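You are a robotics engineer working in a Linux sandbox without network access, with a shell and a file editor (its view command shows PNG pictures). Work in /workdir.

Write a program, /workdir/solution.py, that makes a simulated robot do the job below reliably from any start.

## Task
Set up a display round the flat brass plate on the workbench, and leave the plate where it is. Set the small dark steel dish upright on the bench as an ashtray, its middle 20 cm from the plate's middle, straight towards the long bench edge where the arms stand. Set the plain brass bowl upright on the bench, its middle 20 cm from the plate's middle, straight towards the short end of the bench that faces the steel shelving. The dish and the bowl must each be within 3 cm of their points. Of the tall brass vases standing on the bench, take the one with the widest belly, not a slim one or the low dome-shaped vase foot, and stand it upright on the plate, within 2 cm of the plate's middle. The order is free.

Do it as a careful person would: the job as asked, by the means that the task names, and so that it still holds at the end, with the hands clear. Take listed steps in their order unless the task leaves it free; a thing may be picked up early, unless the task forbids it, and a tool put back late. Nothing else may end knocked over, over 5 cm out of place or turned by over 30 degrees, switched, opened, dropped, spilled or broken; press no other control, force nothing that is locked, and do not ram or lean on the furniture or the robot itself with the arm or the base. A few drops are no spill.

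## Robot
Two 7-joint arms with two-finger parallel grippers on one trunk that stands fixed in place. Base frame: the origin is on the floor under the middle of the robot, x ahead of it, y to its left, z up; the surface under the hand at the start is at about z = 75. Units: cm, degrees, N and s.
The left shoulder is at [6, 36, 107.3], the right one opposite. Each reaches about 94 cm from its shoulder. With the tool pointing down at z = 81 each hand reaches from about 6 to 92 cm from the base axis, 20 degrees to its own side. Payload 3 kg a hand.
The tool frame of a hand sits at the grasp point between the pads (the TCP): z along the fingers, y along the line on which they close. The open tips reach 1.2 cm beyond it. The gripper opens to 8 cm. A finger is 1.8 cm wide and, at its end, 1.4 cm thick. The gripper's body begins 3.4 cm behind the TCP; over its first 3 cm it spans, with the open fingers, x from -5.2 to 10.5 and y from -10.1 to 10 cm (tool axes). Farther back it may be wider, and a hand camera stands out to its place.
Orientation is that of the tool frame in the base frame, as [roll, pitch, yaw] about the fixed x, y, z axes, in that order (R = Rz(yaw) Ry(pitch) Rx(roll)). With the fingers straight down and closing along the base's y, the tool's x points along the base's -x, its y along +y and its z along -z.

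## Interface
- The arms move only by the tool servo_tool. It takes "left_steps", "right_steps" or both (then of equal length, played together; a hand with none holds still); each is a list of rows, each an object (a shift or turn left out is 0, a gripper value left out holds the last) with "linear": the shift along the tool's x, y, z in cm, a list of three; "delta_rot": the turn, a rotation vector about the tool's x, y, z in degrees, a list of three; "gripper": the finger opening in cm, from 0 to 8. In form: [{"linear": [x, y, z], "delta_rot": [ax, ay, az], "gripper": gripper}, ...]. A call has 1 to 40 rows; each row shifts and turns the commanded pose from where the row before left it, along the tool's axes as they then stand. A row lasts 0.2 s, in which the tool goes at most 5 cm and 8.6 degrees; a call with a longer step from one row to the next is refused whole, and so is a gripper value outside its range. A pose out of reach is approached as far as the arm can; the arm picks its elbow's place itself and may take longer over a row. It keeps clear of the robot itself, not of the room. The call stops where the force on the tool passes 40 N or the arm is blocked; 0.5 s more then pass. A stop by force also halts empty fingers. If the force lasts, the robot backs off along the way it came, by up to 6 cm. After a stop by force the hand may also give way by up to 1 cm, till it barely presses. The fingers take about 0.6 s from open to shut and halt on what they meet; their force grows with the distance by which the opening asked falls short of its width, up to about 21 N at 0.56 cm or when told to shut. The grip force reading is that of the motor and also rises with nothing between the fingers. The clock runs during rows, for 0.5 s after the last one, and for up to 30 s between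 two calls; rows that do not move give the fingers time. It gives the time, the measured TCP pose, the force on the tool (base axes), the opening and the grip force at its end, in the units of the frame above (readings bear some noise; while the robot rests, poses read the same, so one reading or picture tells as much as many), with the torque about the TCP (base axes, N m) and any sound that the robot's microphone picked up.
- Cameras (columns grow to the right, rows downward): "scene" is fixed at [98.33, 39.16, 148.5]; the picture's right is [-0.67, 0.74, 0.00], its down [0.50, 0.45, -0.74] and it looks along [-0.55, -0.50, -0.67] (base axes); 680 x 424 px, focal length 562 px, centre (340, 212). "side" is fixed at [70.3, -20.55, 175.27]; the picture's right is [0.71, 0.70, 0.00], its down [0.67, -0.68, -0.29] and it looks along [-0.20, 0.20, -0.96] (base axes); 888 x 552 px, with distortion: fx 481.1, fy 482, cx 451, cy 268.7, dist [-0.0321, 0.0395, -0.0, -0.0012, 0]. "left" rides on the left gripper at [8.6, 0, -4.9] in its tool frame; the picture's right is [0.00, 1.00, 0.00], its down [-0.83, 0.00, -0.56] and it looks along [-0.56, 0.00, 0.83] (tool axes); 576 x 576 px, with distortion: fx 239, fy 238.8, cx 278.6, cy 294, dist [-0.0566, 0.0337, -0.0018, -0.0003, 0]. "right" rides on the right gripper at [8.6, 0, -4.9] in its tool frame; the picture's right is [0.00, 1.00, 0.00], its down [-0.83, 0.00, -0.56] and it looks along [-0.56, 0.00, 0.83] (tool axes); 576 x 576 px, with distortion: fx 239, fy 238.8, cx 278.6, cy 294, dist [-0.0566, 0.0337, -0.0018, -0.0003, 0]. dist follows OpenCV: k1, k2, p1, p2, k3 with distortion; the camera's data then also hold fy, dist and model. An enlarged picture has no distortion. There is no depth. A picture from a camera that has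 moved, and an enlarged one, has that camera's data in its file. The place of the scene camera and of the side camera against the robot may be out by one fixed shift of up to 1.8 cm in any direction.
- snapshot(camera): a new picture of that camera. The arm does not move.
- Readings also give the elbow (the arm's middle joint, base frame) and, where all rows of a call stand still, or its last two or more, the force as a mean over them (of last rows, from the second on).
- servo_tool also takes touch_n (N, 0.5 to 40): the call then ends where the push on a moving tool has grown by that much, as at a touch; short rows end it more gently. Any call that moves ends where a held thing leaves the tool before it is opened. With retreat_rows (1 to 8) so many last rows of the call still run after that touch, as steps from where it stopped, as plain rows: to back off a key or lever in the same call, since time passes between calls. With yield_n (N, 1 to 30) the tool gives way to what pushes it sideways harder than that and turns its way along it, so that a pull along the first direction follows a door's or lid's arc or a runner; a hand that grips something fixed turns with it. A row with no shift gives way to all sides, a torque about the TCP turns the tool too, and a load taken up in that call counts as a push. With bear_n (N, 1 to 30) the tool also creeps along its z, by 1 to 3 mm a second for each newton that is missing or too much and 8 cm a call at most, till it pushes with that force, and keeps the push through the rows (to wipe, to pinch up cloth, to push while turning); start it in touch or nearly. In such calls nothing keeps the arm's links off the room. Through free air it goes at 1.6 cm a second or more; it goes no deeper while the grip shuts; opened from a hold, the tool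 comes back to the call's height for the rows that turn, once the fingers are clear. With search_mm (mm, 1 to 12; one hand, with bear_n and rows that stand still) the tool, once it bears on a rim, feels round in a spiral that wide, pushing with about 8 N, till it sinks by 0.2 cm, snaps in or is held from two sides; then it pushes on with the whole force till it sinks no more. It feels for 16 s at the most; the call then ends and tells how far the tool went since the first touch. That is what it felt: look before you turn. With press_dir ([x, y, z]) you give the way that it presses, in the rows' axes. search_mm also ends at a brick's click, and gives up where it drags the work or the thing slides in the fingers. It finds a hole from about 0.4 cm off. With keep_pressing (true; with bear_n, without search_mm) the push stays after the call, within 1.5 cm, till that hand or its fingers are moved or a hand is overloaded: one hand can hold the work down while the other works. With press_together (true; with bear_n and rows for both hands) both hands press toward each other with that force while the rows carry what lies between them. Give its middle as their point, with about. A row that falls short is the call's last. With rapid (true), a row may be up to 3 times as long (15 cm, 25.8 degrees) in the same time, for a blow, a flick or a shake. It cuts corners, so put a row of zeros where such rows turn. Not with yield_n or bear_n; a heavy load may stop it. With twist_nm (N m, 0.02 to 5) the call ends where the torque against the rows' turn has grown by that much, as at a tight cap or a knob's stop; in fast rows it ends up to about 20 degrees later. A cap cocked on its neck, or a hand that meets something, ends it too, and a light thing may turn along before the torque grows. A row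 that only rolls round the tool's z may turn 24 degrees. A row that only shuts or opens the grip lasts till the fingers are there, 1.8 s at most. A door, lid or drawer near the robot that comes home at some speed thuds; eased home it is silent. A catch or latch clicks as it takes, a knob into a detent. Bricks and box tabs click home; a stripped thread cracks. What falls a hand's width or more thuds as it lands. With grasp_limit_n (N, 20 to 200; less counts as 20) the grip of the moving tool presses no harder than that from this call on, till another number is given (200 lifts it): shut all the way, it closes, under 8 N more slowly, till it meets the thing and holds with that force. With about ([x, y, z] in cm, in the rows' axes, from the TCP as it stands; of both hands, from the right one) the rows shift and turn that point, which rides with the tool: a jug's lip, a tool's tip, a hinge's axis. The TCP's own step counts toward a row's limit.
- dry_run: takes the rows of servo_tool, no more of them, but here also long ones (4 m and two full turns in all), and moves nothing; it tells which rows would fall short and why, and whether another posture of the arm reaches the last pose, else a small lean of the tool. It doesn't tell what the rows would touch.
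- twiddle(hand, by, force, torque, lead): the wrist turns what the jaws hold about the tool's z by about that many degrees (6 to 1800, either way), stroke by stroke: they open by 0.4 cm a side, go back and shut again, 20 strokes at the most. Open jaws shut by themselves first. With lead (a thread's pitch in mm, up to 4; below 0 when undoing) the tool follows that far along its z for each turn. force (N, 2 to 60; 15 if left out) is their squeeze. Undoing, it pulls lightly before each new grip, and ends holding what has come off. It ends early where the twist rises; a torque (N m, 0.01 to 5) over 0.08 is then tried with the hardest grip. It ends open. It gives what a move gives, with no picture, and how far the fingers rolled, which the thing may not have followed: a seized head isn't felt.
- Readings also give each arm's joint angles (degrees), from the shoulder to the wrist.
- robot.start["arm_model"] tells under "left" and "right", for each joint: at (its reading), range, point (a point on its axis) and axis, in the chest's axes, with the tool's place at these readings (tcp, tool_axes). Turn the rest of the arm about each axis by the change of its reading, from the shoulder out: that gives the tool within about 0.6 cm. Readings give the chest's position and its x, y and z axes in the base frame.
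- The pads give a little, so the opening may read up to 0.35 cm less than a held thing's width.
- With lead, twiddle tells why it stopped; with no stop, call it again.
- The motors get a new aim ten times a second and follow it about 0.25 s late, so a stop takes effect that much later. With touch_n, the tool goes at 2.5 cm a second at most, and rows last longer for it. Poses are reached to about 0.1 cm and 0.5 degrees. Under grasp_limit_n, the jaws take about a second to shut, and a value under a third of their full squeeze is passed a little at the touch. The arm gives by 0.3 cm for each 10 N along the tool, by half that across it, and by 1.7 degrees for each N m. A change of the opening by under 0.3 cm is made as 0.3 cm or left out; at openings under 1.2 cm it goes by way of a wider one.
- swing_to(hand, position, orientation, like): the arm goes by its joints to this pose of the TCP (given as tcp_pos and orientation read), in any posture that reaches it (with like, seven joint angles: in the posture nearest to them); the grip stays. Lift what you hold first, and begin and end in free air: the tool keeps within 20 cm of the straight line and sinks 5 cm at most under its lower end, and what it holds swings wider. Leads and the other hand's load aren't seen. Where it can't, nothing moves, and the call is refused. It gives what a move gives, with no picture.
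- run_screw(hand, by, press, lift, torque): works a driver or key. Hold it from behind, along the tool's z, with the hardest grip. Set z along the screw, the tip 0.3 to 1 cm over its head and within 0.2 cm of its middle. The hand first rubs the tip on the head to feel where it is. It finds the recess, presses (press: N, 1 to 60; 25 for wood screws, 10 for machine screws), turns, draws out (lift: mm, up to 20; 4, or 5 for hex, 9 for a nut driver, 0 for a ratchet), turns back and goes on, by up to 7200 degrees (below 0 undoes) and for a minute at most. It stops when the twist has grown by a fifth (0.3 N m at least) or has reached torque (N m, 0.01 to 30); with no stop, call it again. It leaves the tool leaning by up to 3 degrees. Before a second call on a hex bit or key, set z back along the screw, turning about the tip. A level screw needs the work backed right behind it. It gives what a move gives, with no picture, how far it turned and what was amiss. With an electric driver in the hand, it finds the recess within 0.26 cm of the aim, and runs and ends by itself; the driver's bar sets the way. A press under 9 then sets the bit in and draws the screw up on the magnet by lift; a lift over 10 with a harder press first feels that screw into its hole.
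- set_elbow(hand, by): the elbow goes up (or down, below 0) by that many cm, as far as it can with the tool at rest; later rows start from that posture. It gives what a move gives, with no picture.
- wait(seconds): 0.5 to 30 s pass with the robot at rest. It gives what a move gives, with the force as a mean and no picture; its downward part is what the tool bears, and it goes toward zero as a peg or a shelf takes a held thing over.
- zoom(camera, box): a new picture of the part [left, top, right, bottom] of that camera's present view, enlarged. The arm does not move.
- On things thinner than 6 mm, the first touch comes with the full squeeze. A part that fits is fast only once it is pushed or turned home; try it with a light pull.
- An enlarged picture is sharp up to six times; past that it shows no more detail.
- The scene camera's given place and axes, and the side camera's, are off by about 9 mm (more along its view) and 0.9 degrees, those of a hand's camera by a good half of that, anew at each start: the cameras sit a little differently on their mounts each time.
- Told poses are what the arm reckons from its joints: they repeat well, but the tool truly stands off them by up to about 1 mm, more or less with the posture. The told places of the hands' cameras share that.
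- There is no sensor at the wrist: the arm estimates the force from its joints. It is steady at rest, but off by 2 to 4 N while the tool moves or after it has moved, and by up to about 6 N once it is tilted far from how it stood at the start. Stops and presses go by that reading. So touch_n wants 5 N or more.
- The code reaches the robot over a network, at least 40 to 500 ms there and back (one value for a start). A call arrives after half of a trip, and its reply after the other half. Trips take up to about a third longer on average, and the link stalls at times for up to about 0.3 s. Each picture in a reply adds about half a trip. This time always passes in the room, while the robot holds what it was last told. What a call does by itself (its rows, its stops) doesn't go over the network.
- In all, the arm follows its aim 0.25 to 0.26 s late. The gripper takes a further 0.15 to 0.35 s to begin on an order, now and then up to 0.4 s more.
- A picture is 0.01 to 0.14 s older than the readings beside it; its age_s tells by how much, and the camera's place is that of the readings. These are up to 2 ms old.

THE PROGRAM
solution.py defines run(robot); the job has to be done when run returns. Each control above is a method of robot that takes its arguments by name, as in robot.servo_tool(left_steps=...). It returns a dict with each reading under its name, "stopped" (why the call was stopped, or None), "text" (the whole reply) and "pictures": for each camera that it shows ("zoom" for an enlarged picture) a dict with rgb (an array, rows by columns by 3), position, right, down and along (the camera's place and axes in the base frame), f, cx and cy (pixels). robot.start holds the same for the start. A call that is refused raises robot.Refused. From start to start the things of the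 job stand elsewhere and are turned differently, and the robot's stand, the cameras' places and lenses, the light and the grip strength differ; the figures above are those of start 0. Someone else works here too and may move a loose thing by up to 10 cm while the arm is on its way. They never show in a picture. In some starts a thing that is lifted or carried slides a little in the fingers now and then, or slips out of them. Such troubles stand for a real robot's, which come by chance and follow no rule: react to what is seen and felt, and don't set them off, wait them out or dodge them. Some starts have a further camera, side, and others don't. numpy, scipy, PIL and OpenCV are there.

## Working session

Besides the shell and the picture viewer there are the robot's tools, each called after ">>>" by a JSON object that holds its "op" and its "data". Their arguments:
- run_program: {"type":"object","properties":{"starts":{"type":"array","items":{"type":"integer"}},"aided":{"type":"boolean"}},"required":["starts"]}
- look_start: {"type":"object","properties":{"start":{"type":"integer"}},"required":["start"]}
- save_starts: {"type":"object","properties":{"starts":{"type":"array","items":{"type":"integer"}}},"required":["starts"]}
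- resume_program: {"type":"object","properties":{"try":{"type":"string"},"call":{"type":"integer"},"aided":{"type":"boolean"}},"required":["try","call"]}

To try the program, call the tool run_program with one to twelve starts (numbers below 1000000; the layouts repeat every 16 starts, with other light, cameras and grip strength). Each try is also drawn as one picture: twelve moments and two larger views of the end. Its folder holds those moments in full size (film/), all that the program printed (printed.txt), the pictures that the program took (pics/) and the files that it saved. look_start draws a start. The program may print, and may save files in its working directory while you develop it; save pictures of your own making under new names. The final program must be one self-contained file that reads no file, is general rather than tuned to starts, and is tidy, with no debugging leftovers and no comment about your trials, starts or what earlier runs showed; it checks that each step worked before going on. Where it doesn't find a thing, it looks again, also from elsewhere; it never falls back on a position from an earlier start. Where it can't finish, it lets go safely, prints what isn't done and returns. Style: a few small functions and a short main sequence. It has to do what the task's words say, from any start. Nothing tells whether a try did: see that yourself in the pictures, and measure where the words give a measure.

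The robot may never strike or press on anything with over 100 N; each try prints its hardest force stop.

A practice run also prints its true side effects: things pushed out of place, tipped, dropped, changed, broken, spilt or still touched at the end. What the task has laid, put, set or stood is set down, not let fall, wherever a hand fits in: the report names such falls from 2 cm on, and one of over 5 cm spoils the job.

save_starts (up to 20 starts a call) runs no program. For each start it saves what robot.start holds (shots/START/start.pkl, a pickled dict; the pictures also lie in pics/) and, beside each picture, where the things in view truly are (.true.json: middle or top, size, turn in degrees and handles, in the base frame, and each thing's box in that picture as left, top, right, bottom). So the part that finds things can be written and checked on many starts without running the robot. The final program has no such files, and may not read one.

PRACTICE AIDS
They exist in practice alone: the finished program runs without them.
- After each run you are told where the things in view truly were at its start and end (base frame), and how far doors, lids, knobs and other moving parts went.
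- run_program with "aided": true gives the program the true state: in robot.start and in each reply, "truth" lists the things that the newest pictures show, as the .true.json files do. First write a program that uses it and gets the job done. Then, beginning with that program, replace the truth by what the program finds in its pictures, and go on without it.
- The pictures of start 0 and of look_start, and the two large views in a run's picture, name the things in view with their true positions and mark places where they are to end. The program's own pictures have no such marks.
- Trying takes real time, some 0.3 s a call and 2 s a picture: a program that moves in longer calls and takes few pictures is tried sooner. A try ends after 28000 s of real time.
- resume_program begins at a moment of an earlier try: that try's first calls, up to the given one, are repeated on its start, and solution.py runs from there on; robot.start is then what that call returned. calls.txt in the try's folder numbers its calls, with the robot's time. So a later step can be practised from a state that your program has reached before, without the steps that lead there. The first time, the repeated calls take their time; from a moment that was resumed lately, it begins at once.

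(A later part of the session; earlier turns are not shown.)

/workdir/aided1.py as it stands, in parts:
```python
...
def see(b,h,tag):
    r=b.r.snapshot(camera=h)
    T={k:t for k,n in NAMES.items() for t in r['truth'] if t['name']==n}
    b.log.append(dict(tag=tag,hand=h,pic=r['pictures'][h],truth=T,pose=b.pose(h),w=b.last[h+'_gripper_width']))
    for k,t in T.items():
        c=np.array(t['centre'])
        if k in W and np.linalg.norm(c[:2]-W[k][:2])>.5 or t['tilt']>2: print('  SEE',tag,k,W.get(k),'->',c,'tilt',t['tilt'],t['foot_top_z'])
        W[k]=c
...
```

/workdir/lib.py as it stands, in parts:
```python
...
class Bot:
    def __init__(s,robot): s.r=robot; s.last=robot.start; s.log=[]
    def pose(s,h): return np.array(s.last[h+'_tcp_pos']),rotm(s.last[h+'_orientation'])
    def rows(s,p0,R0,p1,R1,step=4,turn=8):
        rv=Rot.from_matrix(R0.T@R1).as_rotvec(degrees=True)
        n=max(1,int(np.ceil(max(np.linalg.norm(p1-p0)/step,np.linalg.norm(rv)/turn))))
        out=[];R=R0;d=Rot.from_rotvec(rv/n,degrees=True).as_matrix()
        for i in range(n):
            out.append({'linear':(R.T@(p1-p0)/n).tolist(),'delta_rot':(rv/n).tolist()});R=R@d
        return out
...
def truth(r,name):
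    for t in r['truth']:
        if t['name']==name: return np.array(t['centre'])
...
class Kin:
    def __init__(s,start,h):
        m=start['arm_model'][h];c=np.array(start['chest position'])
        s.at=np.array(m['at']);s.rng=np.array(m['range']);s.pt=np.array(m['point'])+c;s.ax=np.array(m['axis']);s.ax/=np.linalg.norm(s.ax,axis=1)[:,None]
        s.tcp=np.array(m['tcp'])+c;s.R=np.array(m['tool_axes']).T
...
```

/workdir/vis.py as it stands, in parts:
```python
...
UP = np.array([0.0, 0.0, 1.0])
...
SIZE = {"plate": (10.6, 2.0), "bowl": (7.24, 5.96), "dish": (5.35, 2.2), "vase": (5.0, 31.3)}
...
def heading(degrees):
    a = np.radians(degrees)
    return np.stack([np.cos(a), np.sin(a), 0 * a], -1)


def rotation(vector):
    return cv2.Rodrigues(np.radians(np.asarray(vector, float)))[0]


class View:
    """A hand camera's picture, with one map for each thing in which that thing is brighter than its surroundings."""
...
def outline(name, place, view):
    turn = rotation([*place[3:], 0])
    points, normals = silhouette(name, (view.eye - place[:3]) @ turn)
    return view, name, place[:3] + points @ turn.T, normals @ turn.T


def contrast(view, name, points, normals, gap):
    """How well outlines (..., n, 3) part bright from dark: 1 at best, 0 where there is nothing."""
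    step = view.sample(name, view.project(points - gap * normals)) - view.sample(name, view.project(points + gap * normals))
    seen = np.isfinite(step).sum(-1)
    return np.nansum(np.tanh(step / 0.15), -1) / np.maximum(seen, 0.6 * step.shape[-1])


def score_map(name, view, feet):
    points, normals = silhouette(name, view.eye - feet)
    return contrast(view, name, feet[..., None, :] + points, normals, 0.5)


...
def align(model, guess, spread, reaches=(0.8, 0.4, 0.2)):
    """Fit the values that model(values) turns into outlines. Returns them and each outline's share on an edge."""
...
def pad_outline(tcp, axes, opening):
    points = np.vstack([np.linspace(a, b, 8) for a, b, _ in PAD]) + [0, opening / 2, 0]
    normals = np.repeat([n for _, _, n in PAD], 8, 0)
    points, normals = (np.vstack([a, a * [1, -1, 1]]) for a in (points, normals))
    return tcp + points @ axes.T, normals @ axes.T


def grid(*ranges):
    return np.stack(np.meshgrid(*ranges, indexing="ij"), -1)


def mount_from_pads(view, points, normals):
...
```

```bash
cd /workdir && cat > act.py <<'E'
from vis import *

BENCH_HEIGHT = 75.0     # nominal; measured again in the first survey
DISPLAY_RADIUS = 20.0
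CARRY_HEIGHT = 3.6      # of a carried thing's foot: clears the plate and the dish
TRAVEL_HEIGHT = 44.0    # of an empty hand: clears the vase
TOLERANCE = {"bowl": 1.8, "dish": 1.8, "vase": 1.3}
# Grasp point (distance from the axis, height), the tool's lean from upright, opening, squeeze, stand-offs.
GRASP = {"bowl": dict(out=6.4, up=4.6, lean=17.5, opening=4.0, squeeze=30, looks=(12, 5)),
         "dish": dict(out=5.0, up=2.15, lean=20.0, opening=3.0, squeeze=30, looks=(12, 5)),
         "vase": dict(out=0.1, up=21.5, lean=75.0, opening=8.0, squeeze=200, looks=(22, 13, 6))}
# Balls (x, y, z, radius in the tool frame) that cover fingers, body, wrist and camera.
HAND = np.array([[0, y, z, 2.4] for y in (-8, -4, 0, 4, 8) for z in (-5.7, -8)] + [[0, 0, z, 6] for z in (-14, -21, -28)]
                + [[0, 7, -13, 4], [0, -7, -13, 4], [-4.2, 0, -6.6, 2.3], [9.6, 0, -6.7, 2.2], [0, 2, 0, 1.5], [0, -2, 0, 1.5]])
DOWN = np.diag([-1.0, 1.0, -1.0])
# Where the left hand looks from (x, y, turn); the right hand mirrors it.
STANCES = [(46, 22, 0), (58, 28, -55), (60, 18, -15)]


class Setback(Exception):
    """A step did not work out; the bench is surveyed again."""


def rows_through(poses, step, turn=8.0):
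    rows = []
    for (start, axes), (end, end_axes) in zip(poses, poses[1:]):
        swing = Rotation.from_matrix(axes.T @ end_axes).as_rotvec(degrees=True)
        count = max(1, int(np.ceil(max(np.linalg.norm(end - start) / step, np.linalg.norm(swing) / turn))))
        for _ in range(count):
            rows.append({"linear": ((end - start) @ axes / count).tolist(), "delta_rot": (swing / count).tolist()})
            axes = axes @ rotation(swing / count)
    return rows


class Arm:
    def __init__(self, robot, name):
        self.robot, self.name, self.state = robot, name, robot.start
        self.side = 1 if name == "left" else -1
        self.shoulder = np.add(robot.start["chest position"], robot.start["arm_model"][name]["point"][0])
        self.mount = np.zeros(6)

    def read(self, key):
        return np.array(self.state[f"{self.name}_{key}"])

    @property
    def pose(self):
        return self.read("tcp_pos"), Rotation.from_euler("xyz", self.read("orientation"), degrees=True).as_matrix()

    def play(self, rows, **options):
        for i in range(0, len(rows), 40):
            self.state = self.robot.servo_tool(**{f"{self.name}_steps": rows[i:i + 40]}, **options)
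            if self.state["stopped"]:
                break

    def go(self, *poses, step=4.0):
        self.play(rows_through([self.pose, *poses], step, min(8.0, 3 * step)))
        tcp, axes = self.pose
        if self.state["stopped"] or np.linalg.norm(tcp - poses[-1][0]) > 1.5 or np.trace(axes.T @ poses[-1][1]) < 2.99:
            raise Setback(f"the {self.name} hand did not get there ({self.state['stopped'] or 'out of reach'})")

    def feel(self, pose, step, force=8):
        """Go slowly till something is touched; returns how far short of the pose that was."""
        self.play(rows_through([self.pose, pose], step), touch_n=force)
        return np.linalg.norm(self.pose[0] - pose[0])

    def grip(self, opening, **options):
        self.play([{"gripper": opening}], **options)

    def reaches(self, *poses):
        reply = self.robot.dry_run(**{f"{self.name}_steps": rows_through([self.pose, *poses], 100, 45)})
        return "fall short" not in reply["text"]

    def look(self):
        return View(self.robot.snapshot(camera=self.name)["pictures"][self.name], self.mount)


def shifted(pose, by):
    return pose[0] + by, pose[1]


def backed(pose, by):
    return shifted(pose, -by * pose[1][:, 2])


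def at_height(pose, z):
    return shifted(pose, (z - pose[0][2]) * UP)


def grasp_pose(name, place, yaw, side):
    """The vase is taken by its neck from the side; the bowl and the dish by the wall on one side of the tool."""
    grasp = GRASP[name]
    if name == "vase":
        out, lean = np.array([-1.0, 0, 0]), rotation([0, -grasp["lean"], 0])
    else:
        out, lean = np.array([0.0, side, 0]), rotation([-side * grasp["lean"], 0, 0])
    turn = rotation([*place[3:], 0]) @ rotation(yaw * UP)
    return place[:3] + turn @ (grasp["out"] * out + grasp["up"] * UP), turn @ lean @ DOWN


class Display:
    def __init__(self, robot):
        self.arms = [Arm(robot, "left"), Arm(robot, "right")]
        self.bench = BENCH_HEIGHT
        self.places = {}
        self.bench_yaw = None

    # Seeing

    def take_stance(self, x, y, yaw, arms):
        for arm in arms:
            arm.go((np.array([x, arm.side * y, self.bench + TRAVEL_HEIGHT + 2]), rotation(arm.side * yaw * UP) @ DOWN))

    def search(self, name, views, xs, ys, step):
        feet = grid(np.arange(*xs, step), np.arange(*ys, step), [self.bench])[:, :, 0]
        maps = np.array([score_map(name, view, feet) for view in views])
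        score = np.sort(maximum_filter(maps, (1, 3, 3)) + 0.1 * maps, 0)[-2:].mean(0) / 1.1
        best = np.unravel_index(score.argmax(), score.shape)
        return np.r_[feet[best], 0, 0], score[best]

    def refine(self, name, views, guess, loose=False):
        spread = np.array([2, 2, 1, 8, 8] if loose else [2, 2, 0.03, 0.05, 0.05])
        place, shares = align(lambda p: [outline(name, p, view) for view in views], guess, spread)
        return place, np.mean(sorted(shares)[-2:])

    def find(self, name, views, near=None, within=13):
        xs, ys = ((22, 100), (-58, 55)) if near is None else ((c - within, c + within) for c in near[:2])
        guess, score = self.search(name, views, xs, ys, 0.6 if near is None else 0.35)
        place, share = self.refine(name, views, guess)
        NOTE("find", name, len(views), place, score, share)
        return place if score > 0.55 and share > 0.45 else None

    def calibrate(self, views):
        names, mounts = list(self.places), [arm.mount for arm in self.arms]
        pads = [(view, "pad", *view.pads) for view in views]
        def model(values):
            mounts[0][:], mounts[1][:] = values[:6], values[6:12]
            self.bench = values[12]
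            self.places = {name: np.r_[xy, self.bench, 0, 0] for name, xy in zip(names, values[13:].reshape(-1, 2))}
            return pads + [outline(name, self.places[name], view) for name in names for view in views]
        guess = np.r_[mounts[0], mounts[1], self.bench, np.ravel([self.places[name][:2] for name in names])]
        values, shares = align(model, guess, np.r_[[0.5] * 12, 0.1, [2] * 2 * len(names)], (1.2, 0.6, 0.2))
        model(values)
        NOTE("calib", values, np.array(shares))

    def measure_bench(self, views):
        """The turn of the bench: the long edge by the robot and the short end on its left are at right angles."""
        yaws, run = np.arange(-20, 20.1, 0.5), np.arange(-30, 30.0, 1.5)
        def edge(normal, offsets):
            middle = np.array([55, 0, self.bench])
            points = middle + offsets[:, None, None] * normal + run[:, None] * np.cross(UP, normal)
            return sum(contrast(view, "bench", points, normal, 0.6) for view in views).max()
        scores = [edge(-heading(yaw), np.arange(10, 36, 0.3)) + edge(heading(yaw + 90), np.arange(20, 60, 0.3)) for yaw in yaws]
        self.bench_yaw = yaws[np.argmax(scores)]
        NOTE("bench", self.bench_yaw, np.max(scores), np.median(scores))

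    def survey(self):
        first, views = self.bench_yaw is None, []
        for arm in self.arms:
            if arm.pose[0][2] < self.bench + TRAVEL_HEIGHT - 2:
                arm.go(at_height(arm.pose, self.bench + TRAVEL_HEIGHT))
            if arm.read("gripper_width") < 7.5:
                arm.grip(8)
        for stance in STANCES:
            self.take_stance(*stance, sorted(self.arms, key=lambda arm: arm.side * arm.pose[0][1]))
            for arm in self.arms:
                view = arm.look()
                view.pads = pad_outline(*arm.pose, arm.read("gripper_width"))
                if first and len(views) < 2:
                    NOTE("pads", mount_from_pads(view, *view.pads))
                views.append(view)
            if first and len(views) < 4:
                continue
            found = {name: self.find(name, views) for name in SIZE}
            self.places = {name: place for name, place in found.items() if place is not None}
            if len(self.places) == len(SIZE):
                break
        if first:
            self.calibrate(views)
            self.measure_bench(views)
        NOTE("survey", self.places)

    # Planning

    def goal(self, name):
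        offset = {"bowl": heading(self.bench_yaw + 90), "dish": -heading(self.bench_yaw), "vase": 0 * UP}[name]
        foot = self.places["plate"][:3] + DISPLAY_RADIUS * offset
        return np.r_[foot[:2], self.bench + (0.4 if name == "vase" else 0), 0, 0]

    def undone(self):
        return [name for name in TOLERANCE if name not in self.places or "plate" not in self.places
                or np.linalg.norm((self.places[name] - self.goal(name))[:2]) > TOLERANCE[name]]

    def clearance(self, balls, ignore):
        """The least gap between balls (..., n, 4) and the things on the bench, taken as cylinders."""
        gaps = [np.maximum(np.linalg.norm(balls[..., :2] - place[:2], axis=-1) - SIZE[name][0],
                           balls[..., 2] - place[2] - SIZE[name][1]) - balls[..., 3]
                for name, place in self.places.items() if name not in ignore]
        return np.min(gaps + [np.full(balls.shape[:-1], 99.0)], 0).min(-1)

    def hand_balls(self, pose):
        return np.c_[pose[0] + HAND[:, :3] @ pose[1].T, HAND[:, 3]]

    def grasp_cost(self, arm, name, place, yaw, side):
        pose = grasp_pose(name, place, yaw, side)
        gap = min(self.clearance(self.hand_balls(backed(pose, by)), [name]) for by in (0, 6, GRASP[name]["looks"][0]))
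        wrist = (backed(pose, 21)[0] if name != "vase" else place[:3]) - arm.shoulder
        reach, twist = np.hypot(*wrist[:2]), yaw - np.degrees(np.arctan2(wrist[1], wrist[0]))
        if name == "vase":
            strain = 0.2 * abs(twist + arm.side * 42) + (5 if arm.side > 0 else 0)
        else:
            strain = max(0, reach - 68) + 0.5 * max(0, 42 - reach) + 0.1 * max(0, abs(twist) - 70) + 0.02 * abs(yaw) + (side < 0) * 2
        return strain + 3 * max(0, 4 - gap) + (100 if gap < 0.8 else 0)

    def plan(self, name, goal, arms):
        """The arm and the tool's turns at both ends, with the most room and the least strain."""
        plans, yaws, high = [], np.arange(-120, 121, 10), self.bench + TRAVEL_HEIGHT
        for arm in arms:
            for side in (1,) if name == "vase" else (1, -1):
                pick, put = ([self.grasp_cost(arm, name, p, yaw, side) for yaw in yaws] for p in (self.places[name], goal))
                cost = np.add.outer(pick, put) + 0.02 * np.abs(np.subtract.outer(yaws, yaws))
                for i in range(len(yaws)):
                    plans.append((cost[i].min(), arm, side, yaws[i], yaws[cost[i].argmin()]))
        for cost, arm, side, yaw, goal_yaw in sorted(plans, key=lambda plan: plan[0])[:12]:
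            pick, put = grasp_pose(name, self.places[name], yaw, side), grasp_pose(name, goal, goal_yaw, side)
            NOTE("plan", name, cost, arm.name, side, yaw, goal_yaw)
            if cost < 100 and arm.reaches(at_height(backed(pick, GRASP[name]["looks"][0]), high), pick, put):
                return arm, side, yaw, goal_yaw
        raise Setback(f"no grasp of the {name} is in reach")

    def detour(self, name, start, end):
        """The pose to carry the thing through, so that it and the hand keep clear of the taller things."""
        foot = self.places[name][:3] + CARRY_HEIGHT * UP
        balls = np.vstack([self.hand_balls(start), [*foot + SIZE[name][0] * UP, SIZE[name][0]]])
        a, b = start[0], end[0]
        vias = grid(*[np.arange(min(a[i], b[i]) - 24, max(a[i], b[i]) + 24, 3) for i in (0, 1)], [a[2]]).reshape(-1, 1, 3)
        t = np.linspace(0, 1, 15)[:, None]
        path = np.concatenate([a + t * (vias - a), vias + t * (b - vias)], 1) - a
        gaps = self.clearance(balls + np.pad(path, [(0, 0), (0, 0), (0, 1)])[:, :, None], [name, "plate", "dish"])
        length = np.linalg.norm(np.diff(path, axis=1), axis=2).sum(1)
        best = (length + 5 * np.maximum(0, 4 - gaps).sum(1)).argmin()
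        NOTE("via", vias[best, 0], gaps[best].min())
        return vias[best, 0], start[1]

    # Handling

    def approach(self, arm, name, side, yaw):
        """Bring the open fingers round the thing, looking again on the way."""
        grasp = GRASP[name]
        pose = grasp_pose(name, self.places[name], yaw, side)
        arm.go(at_height(backed(pose, grasp["looks"][0]), self.bench + TRAVEL_HEIGHT))
        arm.grip(grasp["opening"], grasp_limit_n=grasp["squeeze"])
        for stand_off in grasp["looks"]:
            arm.go(backed(pose, stand_off), step=4 if stand_off == grasp["looks"][0] else 2)
            place = self.find(name, [arm.look()], self.places[name], 2.5)
            if place is None or np.linalg.norm((place - self.places[name])[:2]) > 1.5:
                arm.go(backed(pose, grasp["looks"][0]))
                raise Setback(f"the {name} is no longer where it was")
            self.places[name] = place
            pose = grasp_pose(name, place, yaw, side)
        short = arm.feel(pose, 1.0)
        NOTE("short", short)
        if short > 0.8:
            arm.go(backed(arm.pose, grasp["looks"][0]), step=2)
            raise Setback(f"the hand met something short of the {name}")

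    def holds(self, arm, name):
        low, high = (2.3, 4.5) if name == "vase" else (0.12, 1.8)
        return low < arm.read("gripper_width") < high

    def move(self, name):
        goal, grasp = self.goal(name), GRASP[name]
        arm, side, yaw, goal_yaw = self.plan(name, goal, self.arms)
        self.take_stance(40, 42, 0, [other for other in self.arms if other is not arm])
        self.approach(arm, name, side, yaw)
        try:
            arm.grip(0)
            if not self.holds(arm, name):
                raise Setback(f"the fingers missed the {name}")
            lift = CARRY_HEIGHT * UP
            start, put = shifted(arm.pose, lift), grasp_pose(name, goal, goal_yaw, side)
            arm.go(start, step=0.7)
            NOTE("held", name, arm)
            arm.go(self.detour(name, start, put), at_height(put, start[0][2]), step=1.6)
            NOTE("held", name, arm)
            if not self.holds(arm, name):
                raise Setback(f"the {name} slipped out")
            NOTE("short", arm.feel(shifted(put, -0.5 * UP), 0.4))
            NOTE("held", name, arm)
        finally:
            arm.grip(grasp["opening"])
            arm.go(backed(arm.pose, 14), step=2)


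def run(robot):
    display = Display(robot)
    for _ in range(10):
        try:
            display.survey()
            todo = [name for name in display.undone() if name in display.places and "plate" in display.places]
            if not todo:
                break
            display.move(todo[0])
        except Setback as setback:
            print(setback)
    print("Not done:", display.undone())
E
cat > dev.py <<'E'
"""Development wrapper: logs every call, picture and the truth; the program never sees the truth."""
import sys,pickle,builtins,time,traceback,numpy as np
sys.path.insert(0,'/workdir')
np.set_printoptions(precision=2,suppress=True,linewidth=250)
NAMES={'dish':'dark steel dish','bowl':'plain brass bowl','plate':'plain brass plate','vase':'wide brass vase'}
class Spy:
    def __init__(s,robot):
        s.r=robot;s.start=robot.start;s.Refused=robot.Refused;s.f=open('log.txt','w');s.pics=[];s.T={};s.n=0;s.last=robot.start;s.note_truth(robot.start)
    def w(s,*a): print(*a,file=s.f,flush=True)
    def note_truth(s,r):
        for t in r.get('truth',[]):
            for k,n in NAMES.items():
                if t['name']==n:
                    o=s.T.get(k)
                    if o and (np.linalg.norm(np.subtract(o['centre'],t['centre']))>.35 or abs(o['tilt']-t['tilt'])>2): s.w('      TRUE',k,o['centre'],'->',t['centre'],'tilt',t['tilt'],t['foot_top_z'])
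                    s.T[k]=t
    def __getattr__(s,name):
        def call(**kw):
            r=getattr(s.r,name)(**kw);s.n+=1
            if name=='snapshot':
                s.note_truth(r);s.pics.append(dict(n=s.n,hand=kw['camera'],pic=r['pictures'][kw['camera']],truth=dict(s.T),state={k:v for k,v in s.last.items() if k not in('truth','text','pictures','arm_model')}))
                s.w(s.n,'snap',kw['camera'],len(s.pics)-1)
            elif name=='dry_run': s.w(s.n,'dry',r['text'][:150])
            else:
                s.last=r;h='left' if 'left_steps' in kw or kw.get('hand')=='left' else 'right'
                s.w(s.n,r['t'],name[:5],h,len(kw.get(h+'_steps',[])),r[h+'_tcp_pos'],'q',np.round(r[h+'_joint angles']).astype(int).tolist(),'F',r[h+'_ft_force'],'w',r[h+'_gripper_width'],r[h+'_grasp_force'],'STOP '+r['stopped'][:160] if r['stopped'] else '',*['SOUND '+l for l in r['text'].split('\n') if 'sound' in l or 'heard' in l or 'thud' in l])
            return r
        return call
    def note(s,tag,*a):
        if tag=='held':
            if s.T: a[1].look()
            return
        if tag=='find' and a[0] in s.T: a=a+('ERR',a[2][:2]-s.T[a[0]]['centre'][:2])
        if tag=='survey' and s.T: a=[f"{k} {v[:2]-s.T[k]['centre'][:2]}" for k,v in a[0].items() if k in s.T]
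        s.w('   ',tag,*[round(float(x),2) if isinstance(x,(float,np.floating)) else x for x in a])
def wrap(module):
    def run(robot):
        spy=Spy(robot);builtins.NOTE=spy.note;t=time.process_time()
        def pr(*a): builtins.print(*a);spy.w('PRINT',*a)
        module.print=pr
        try: module.run(spy)
        finally: pickle.dump(spy.pics,open('log.pkl','wb'));spy.w('cpu',time.process_time()-t)
    return run
E
cat > solution.py <<'E'
import sys; sys.path.insert(0,'/workdir')
import dev, act
run = dev.wrap(act)
E
rm -rf runs/002* runs/003*/pics; df -h . | tail -1
```

```text
/dev/vda        252G  1.9G   80G   3% /
```

>>> {"op": "run_program", "data": {"starts": [7], "aided": true}}

```text
start 7: the program ran to its end; ended at 139 s after 87 calls; force stops 0; side effects: none; picture: runs/006_start7/film.png
truly, at the start (base frame, cm): dark steel dish middle [34.8, -2.5, 76.1], turned 156.0 degrees; workbench left end top [47.0, -2.0, 75.0], turned -90.0 degrees; plain brass bowl middle [47.0, -24.0, 78.0], turned -90.0 degrees; wide brass vase middle [72.2, -18.7, 90.6], turned 180.0 degrees; plain brass plate middle [58.2, 0.2, 76.0], turned -90.0 degrees; red-banded punch middle [41.1, -37.7, 81.9], turned 45.0 degrees; blue-banded punch middle [41.5, -42.1, 81.9], turned 88.0 degrees; green-banded punch middle [41.5, -46.3, 81.9], turned 143.0 degrees; wooden-handled scriber middle [49.6, -46.8, 75.6], turned -87.0 degrees; wooden punch block middle [41.5, -44.0, 77.7], turned -90.0 degrees; large brass vase foot middle [77.4, -47.8, 84.8], turned -70.0 degrees
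truly, at the end (base frame, cm): dark steel dish middle [38.4, 0.3, 76.1], turned 166.0 degrees; workbench left end top [47.0, -2.0, 75.0], turned -90.0 degrees; plain brass bowl middle [57.4, 20.1, 78.0], turned -108.0 degrees; wide brass vase middle [58.3, 0.2, 91.0], turned -161.0 degrees; plain brass plate middle [58.2, 0.2, 76.0], turned -90.0 degrees; red-banded punch middle [41.1, -37.7, 81.9], turned 45.0 degrees; blue-banded punch middle [41.5, -42.1, 81.9], turned 88.0 degrees
Not done: []
```

```bash
cd /workdir && ls && wc -l vis.py act.py dev.py && cat vis.py
```

```text
__pycache__
act.py
aided1.py
dev.py
fitshape.py
lib.py
mounts.pkl
mounts2.pkl
padfit.py
pics
runs
shots
solution.py
start0
t1.py
v
vis.py
  147 vis.py
  305 act.py
   43 dev.py
  495 total
import cv2
import numpy as np
from scipy.ndimage import map_coordinates, maximum_filter
from scipy.optimize import least_squares
from scipy.spatial.transform import Rotation

UP = np.array([0.0, 0.0, 1.0])
# Radius and height of each thing, cm.
SIZE = {"plate": (10.6, 2.0), "bowl": (7.24, 5.96), "dish": (5.35, 2.2), "vase": (5.0, 31.3)}
# Heights and radii along the wide-bellied vase.
PROFILE = ([3.2, 5, 7, 9, 11, 13, 14.5, 16, 17, 18.5, 20, 21.5, 23, 24.5, 27, 29, 30.3],
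           [3.1, 3.9, 4.4, 4.75, 4.93, 4.91, 4.57, 3.8, 3.0, 1.92, 1.4, 1.53, 1.94, 1.4, 1.47, 1.87, 2.82])
# Edges of a dark finger pad, from the middle of its face: both ends and the outward direction.
PAD = [([0.9, 0.15, 0.76], [0.9, 0.75, 0.76], [0, 0, 1]), ([0.9, 0.95, -0.55], [0.9, 0.95, 0.6], [0, 1, 0]),
       ([0.6, 0.78, -0.8], [-0.7, 0.8, -0.8], [0, 1, 0]), ([-0.9, 0.15, -0.71], [-0.9, 0.7, -0.71], [0, 0, -1])]


def unit(v):
    return v / np.linalg.norm(v, axis=-1, keepdims=True)


def heading(degrees):
    a = np.radians(degrees)
    return np.stack([np.cos(a), np.sin(a), 0 * a], -1)


def rotation(vector):
    return cv2.Rodrigues(np.radians(np.asarray(vector, float)))[0]


class View:
    """A hand camera's picture, with one map for each thing in which that thing is brighter than its surroundings."""

    def __init__(self, picture, mount):
        self.picture, self.mount = picture, mount
        self.axes = np.stack([picture[k] for k in ("right", "down", "along")], 1)
        log = np.log(cv2.GaussianBlur(picture["rgb"].astype(np.float32), (0, 0), 0.8) + 10)
        light, yellow = log.mean(2), log[..., :2].mean(2) - log[..., 2]
        shiny = yellow + 0.3 * light
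        self.maps = {"vase": yellow, "plate": shiny, "bowl": shiny, "dish": -0.5 * light - yellow,
                     "pad": -light, "bench": light}

    @property
    def eye(self):
        return self.picture["position"] + self.axes @ self.mount[:3]

    def project(self, points):
        p = self.picture
        q = (points - self.eye) @ (self.axes @ rotation(self.mount[3:]))
        x, y = (np.clip(q[..., i] / np.maximum(q[..., 2], 1e-3), -2, 2) for i in (0, 1))
        k1, k2, p1, p2, k3 = p.get("dist", np.zeros(5))
        r = x * x + y * y
        gain = 1 + r * (k1 + r * (k2 + r * k3))
        u = x * gain + 2 * p1 * x * y + p2 * (r + 2 * x * x)
        v = y * gain + 2 * p2 * x * y + p1 * (r + 2 * y * y)
        return np.stack([p["f"] * u + p["cx"], p.get("fy", p["f"]) * v + p["cy"]], -1)

    def sample(self, name, pixels):
        return map_coordinates(self.maps[name], [pixels[..., 1] - 0.5, pixels[..., 0] - 0.5], order=1, cval=np.nan)


def silhouette(name, eye):
    """Outline points and outward normals of an upright thing at the origin, for eyes of shape (..., 3)."""
    eye = eye[..., None, :]
    if name != "vase":
        out = heading(np.arange(0, 360, 6))
        points = SIZE[name][0] * out + SIZE[name][1] * UP
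        return points, unit(np.cross(np.cross(UP, out), eye - points))
    h = np.tile(np.r_[5:20:0.75, 21:30:0.75], 2)
    r = np.interp(h, *PROFILE)
    slope = (np.interp(h + 0.4, *PROFILE) - np.interp(h - 0.4, *PROFILE)) / 0.8
    cosine = (r - slope * (h - eye[..., 2])) / np.hypot(eye[..., 0], eye[..., 1] + 1e-6)
    sides = np.repeat([1, -1], len(h) // 2)
    out = heading(np.degrees(np.arctan2(eye[..., 1], eye[..., 0]) + sides * np.arccos(np.clip(cosine, -1, 1))))
    return out * r[:, None] + np.outer(h, UP), unit(out - np.outer(slope, UP))


def outline(name, place, view):
    turn = rotation([*place[3:], 0])
    points, normals = silhouette(name, (view.eye - place[:3]) @ turn)
    return view, name, place[:3] + points @ turn.T, normals @ turn.T


def contrast(view, name, points, normals, gap):
    """How well outlines (..., n, 3) part bright from dark: 1 at best, 0 where there is nothing."""
    step = view.sample(name, view.project(points - gap * normals)) - view.sample(name, view.project(points + gap * normals))
    seen = np.isfinite(step).sum(-1)
    return np.nansum(np.tanh(step / 0.15), -1) / np.maximum(seen, 0.6 * step.shape[-1])


def score_map(name, view, feet):
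    points, normals = silhouette(name, view.eye - feet)
    return contrast(view, name, feet[..., None, :] + points, normals, 0.5)


def find_edges(view, name, points, normals, reach):
    """The strongest edge across each outline point within reach (cm): its pixel, the direction across, found, seen."""
    pixels = view.project(points)
    across = (view.project(points + 0.05 * normals) - pixels) / 0.05
    scale = np.median(np.linalg.norm(across, axis=1))
    across = unit(across + 1e-9)
    span = np.clip(reach * scale, 2.5, 40) + 1.5
    offsets = np.arange(-span, span, 0.25)
    line = view.sample(name, pixels[:, None] + offsets[:, None] * across[:, None])
    drop = np.nan_to_num(line[:, :-12] - line[:, 12:])
    best = drop.argmax(1)
    seen = np.isfinite(line).all(1)
    found = seen & (drop.max(1) > 0.06) & (best > 0) & (best < drop.shape[1] - 1)
    return pixels + offsets[best + 6, None] * across, across, found, seen


def align(model, guess, spread, reaches=(0.8, 0.4, 0.2)):
    """Fit the values that model(values) turns into outlines. Returns them and each outline's share on an edge."""
    def misses(values):
        return [((view.project(points) - edge) * across).sum(1)[found]
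                for (view, _, points, _), (edge, across, found, _) in zip(model(values), edges)]

    values = guess = np.array(guess, float)
    for reach in reaches:
        edges = [find_edges(*item, reach) for item in model(values)]
        def residuals(v):
            m = np.concatenate(misses(v))
            return np.r_[m / (1 + (m / (4 * reach + .4)) ** 2) ** 0.35, (v - guess) / spread]
        values = least_squares(residuals, values, x_scale=spread, max_nfev=12).x
    return values, [(np.abs(m) < 1.5).sum() / max(e[3].sum(), 0.5 * len(e[3])) for m, e in zip(misses(values), edges)]


def pad_outline(tcp, axes, opening):
    points = np.vstack([np.linspace(a, b, 8) for a, b, _ in PAD]) + [0, opening / 2, 0]
    normals = np.repeat([n for _, _, n in PAD], 8, 0)
    points, normals = (np.vstack([a, a * [1, -1, 1]]) for a in (points, normals))
    return tcp + points @ axes.T, normals @ axes.T


def grid(*ranges):
    return np.stack(np.meshgrid(*ranges, indexing="ij"), -1)


def mount_from_pads(view, points, normals):
    shifts = grid(*[np.arange(-2, 2.01, 0.2)] * 3).reshape(-1, 3)
    scores = contrast(view, "pad", points - (shifts @ view.axes.T)[:, None], normals, 0.15)
    scores -= 0.02 * (shifts ** 2).sum(1)
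    def model(mount):
        view.mount[:] = mount
        return [(view, "pad", points, normals)]
    view.mount[:], (share,) = align(model, np.r_[shifts[scores.argmax()], 0, 0, 0], np.r_[[1.0] * 3, [0.3] * 3], (0.25, 0.12, 0.05))
    return scores.max(), share
```

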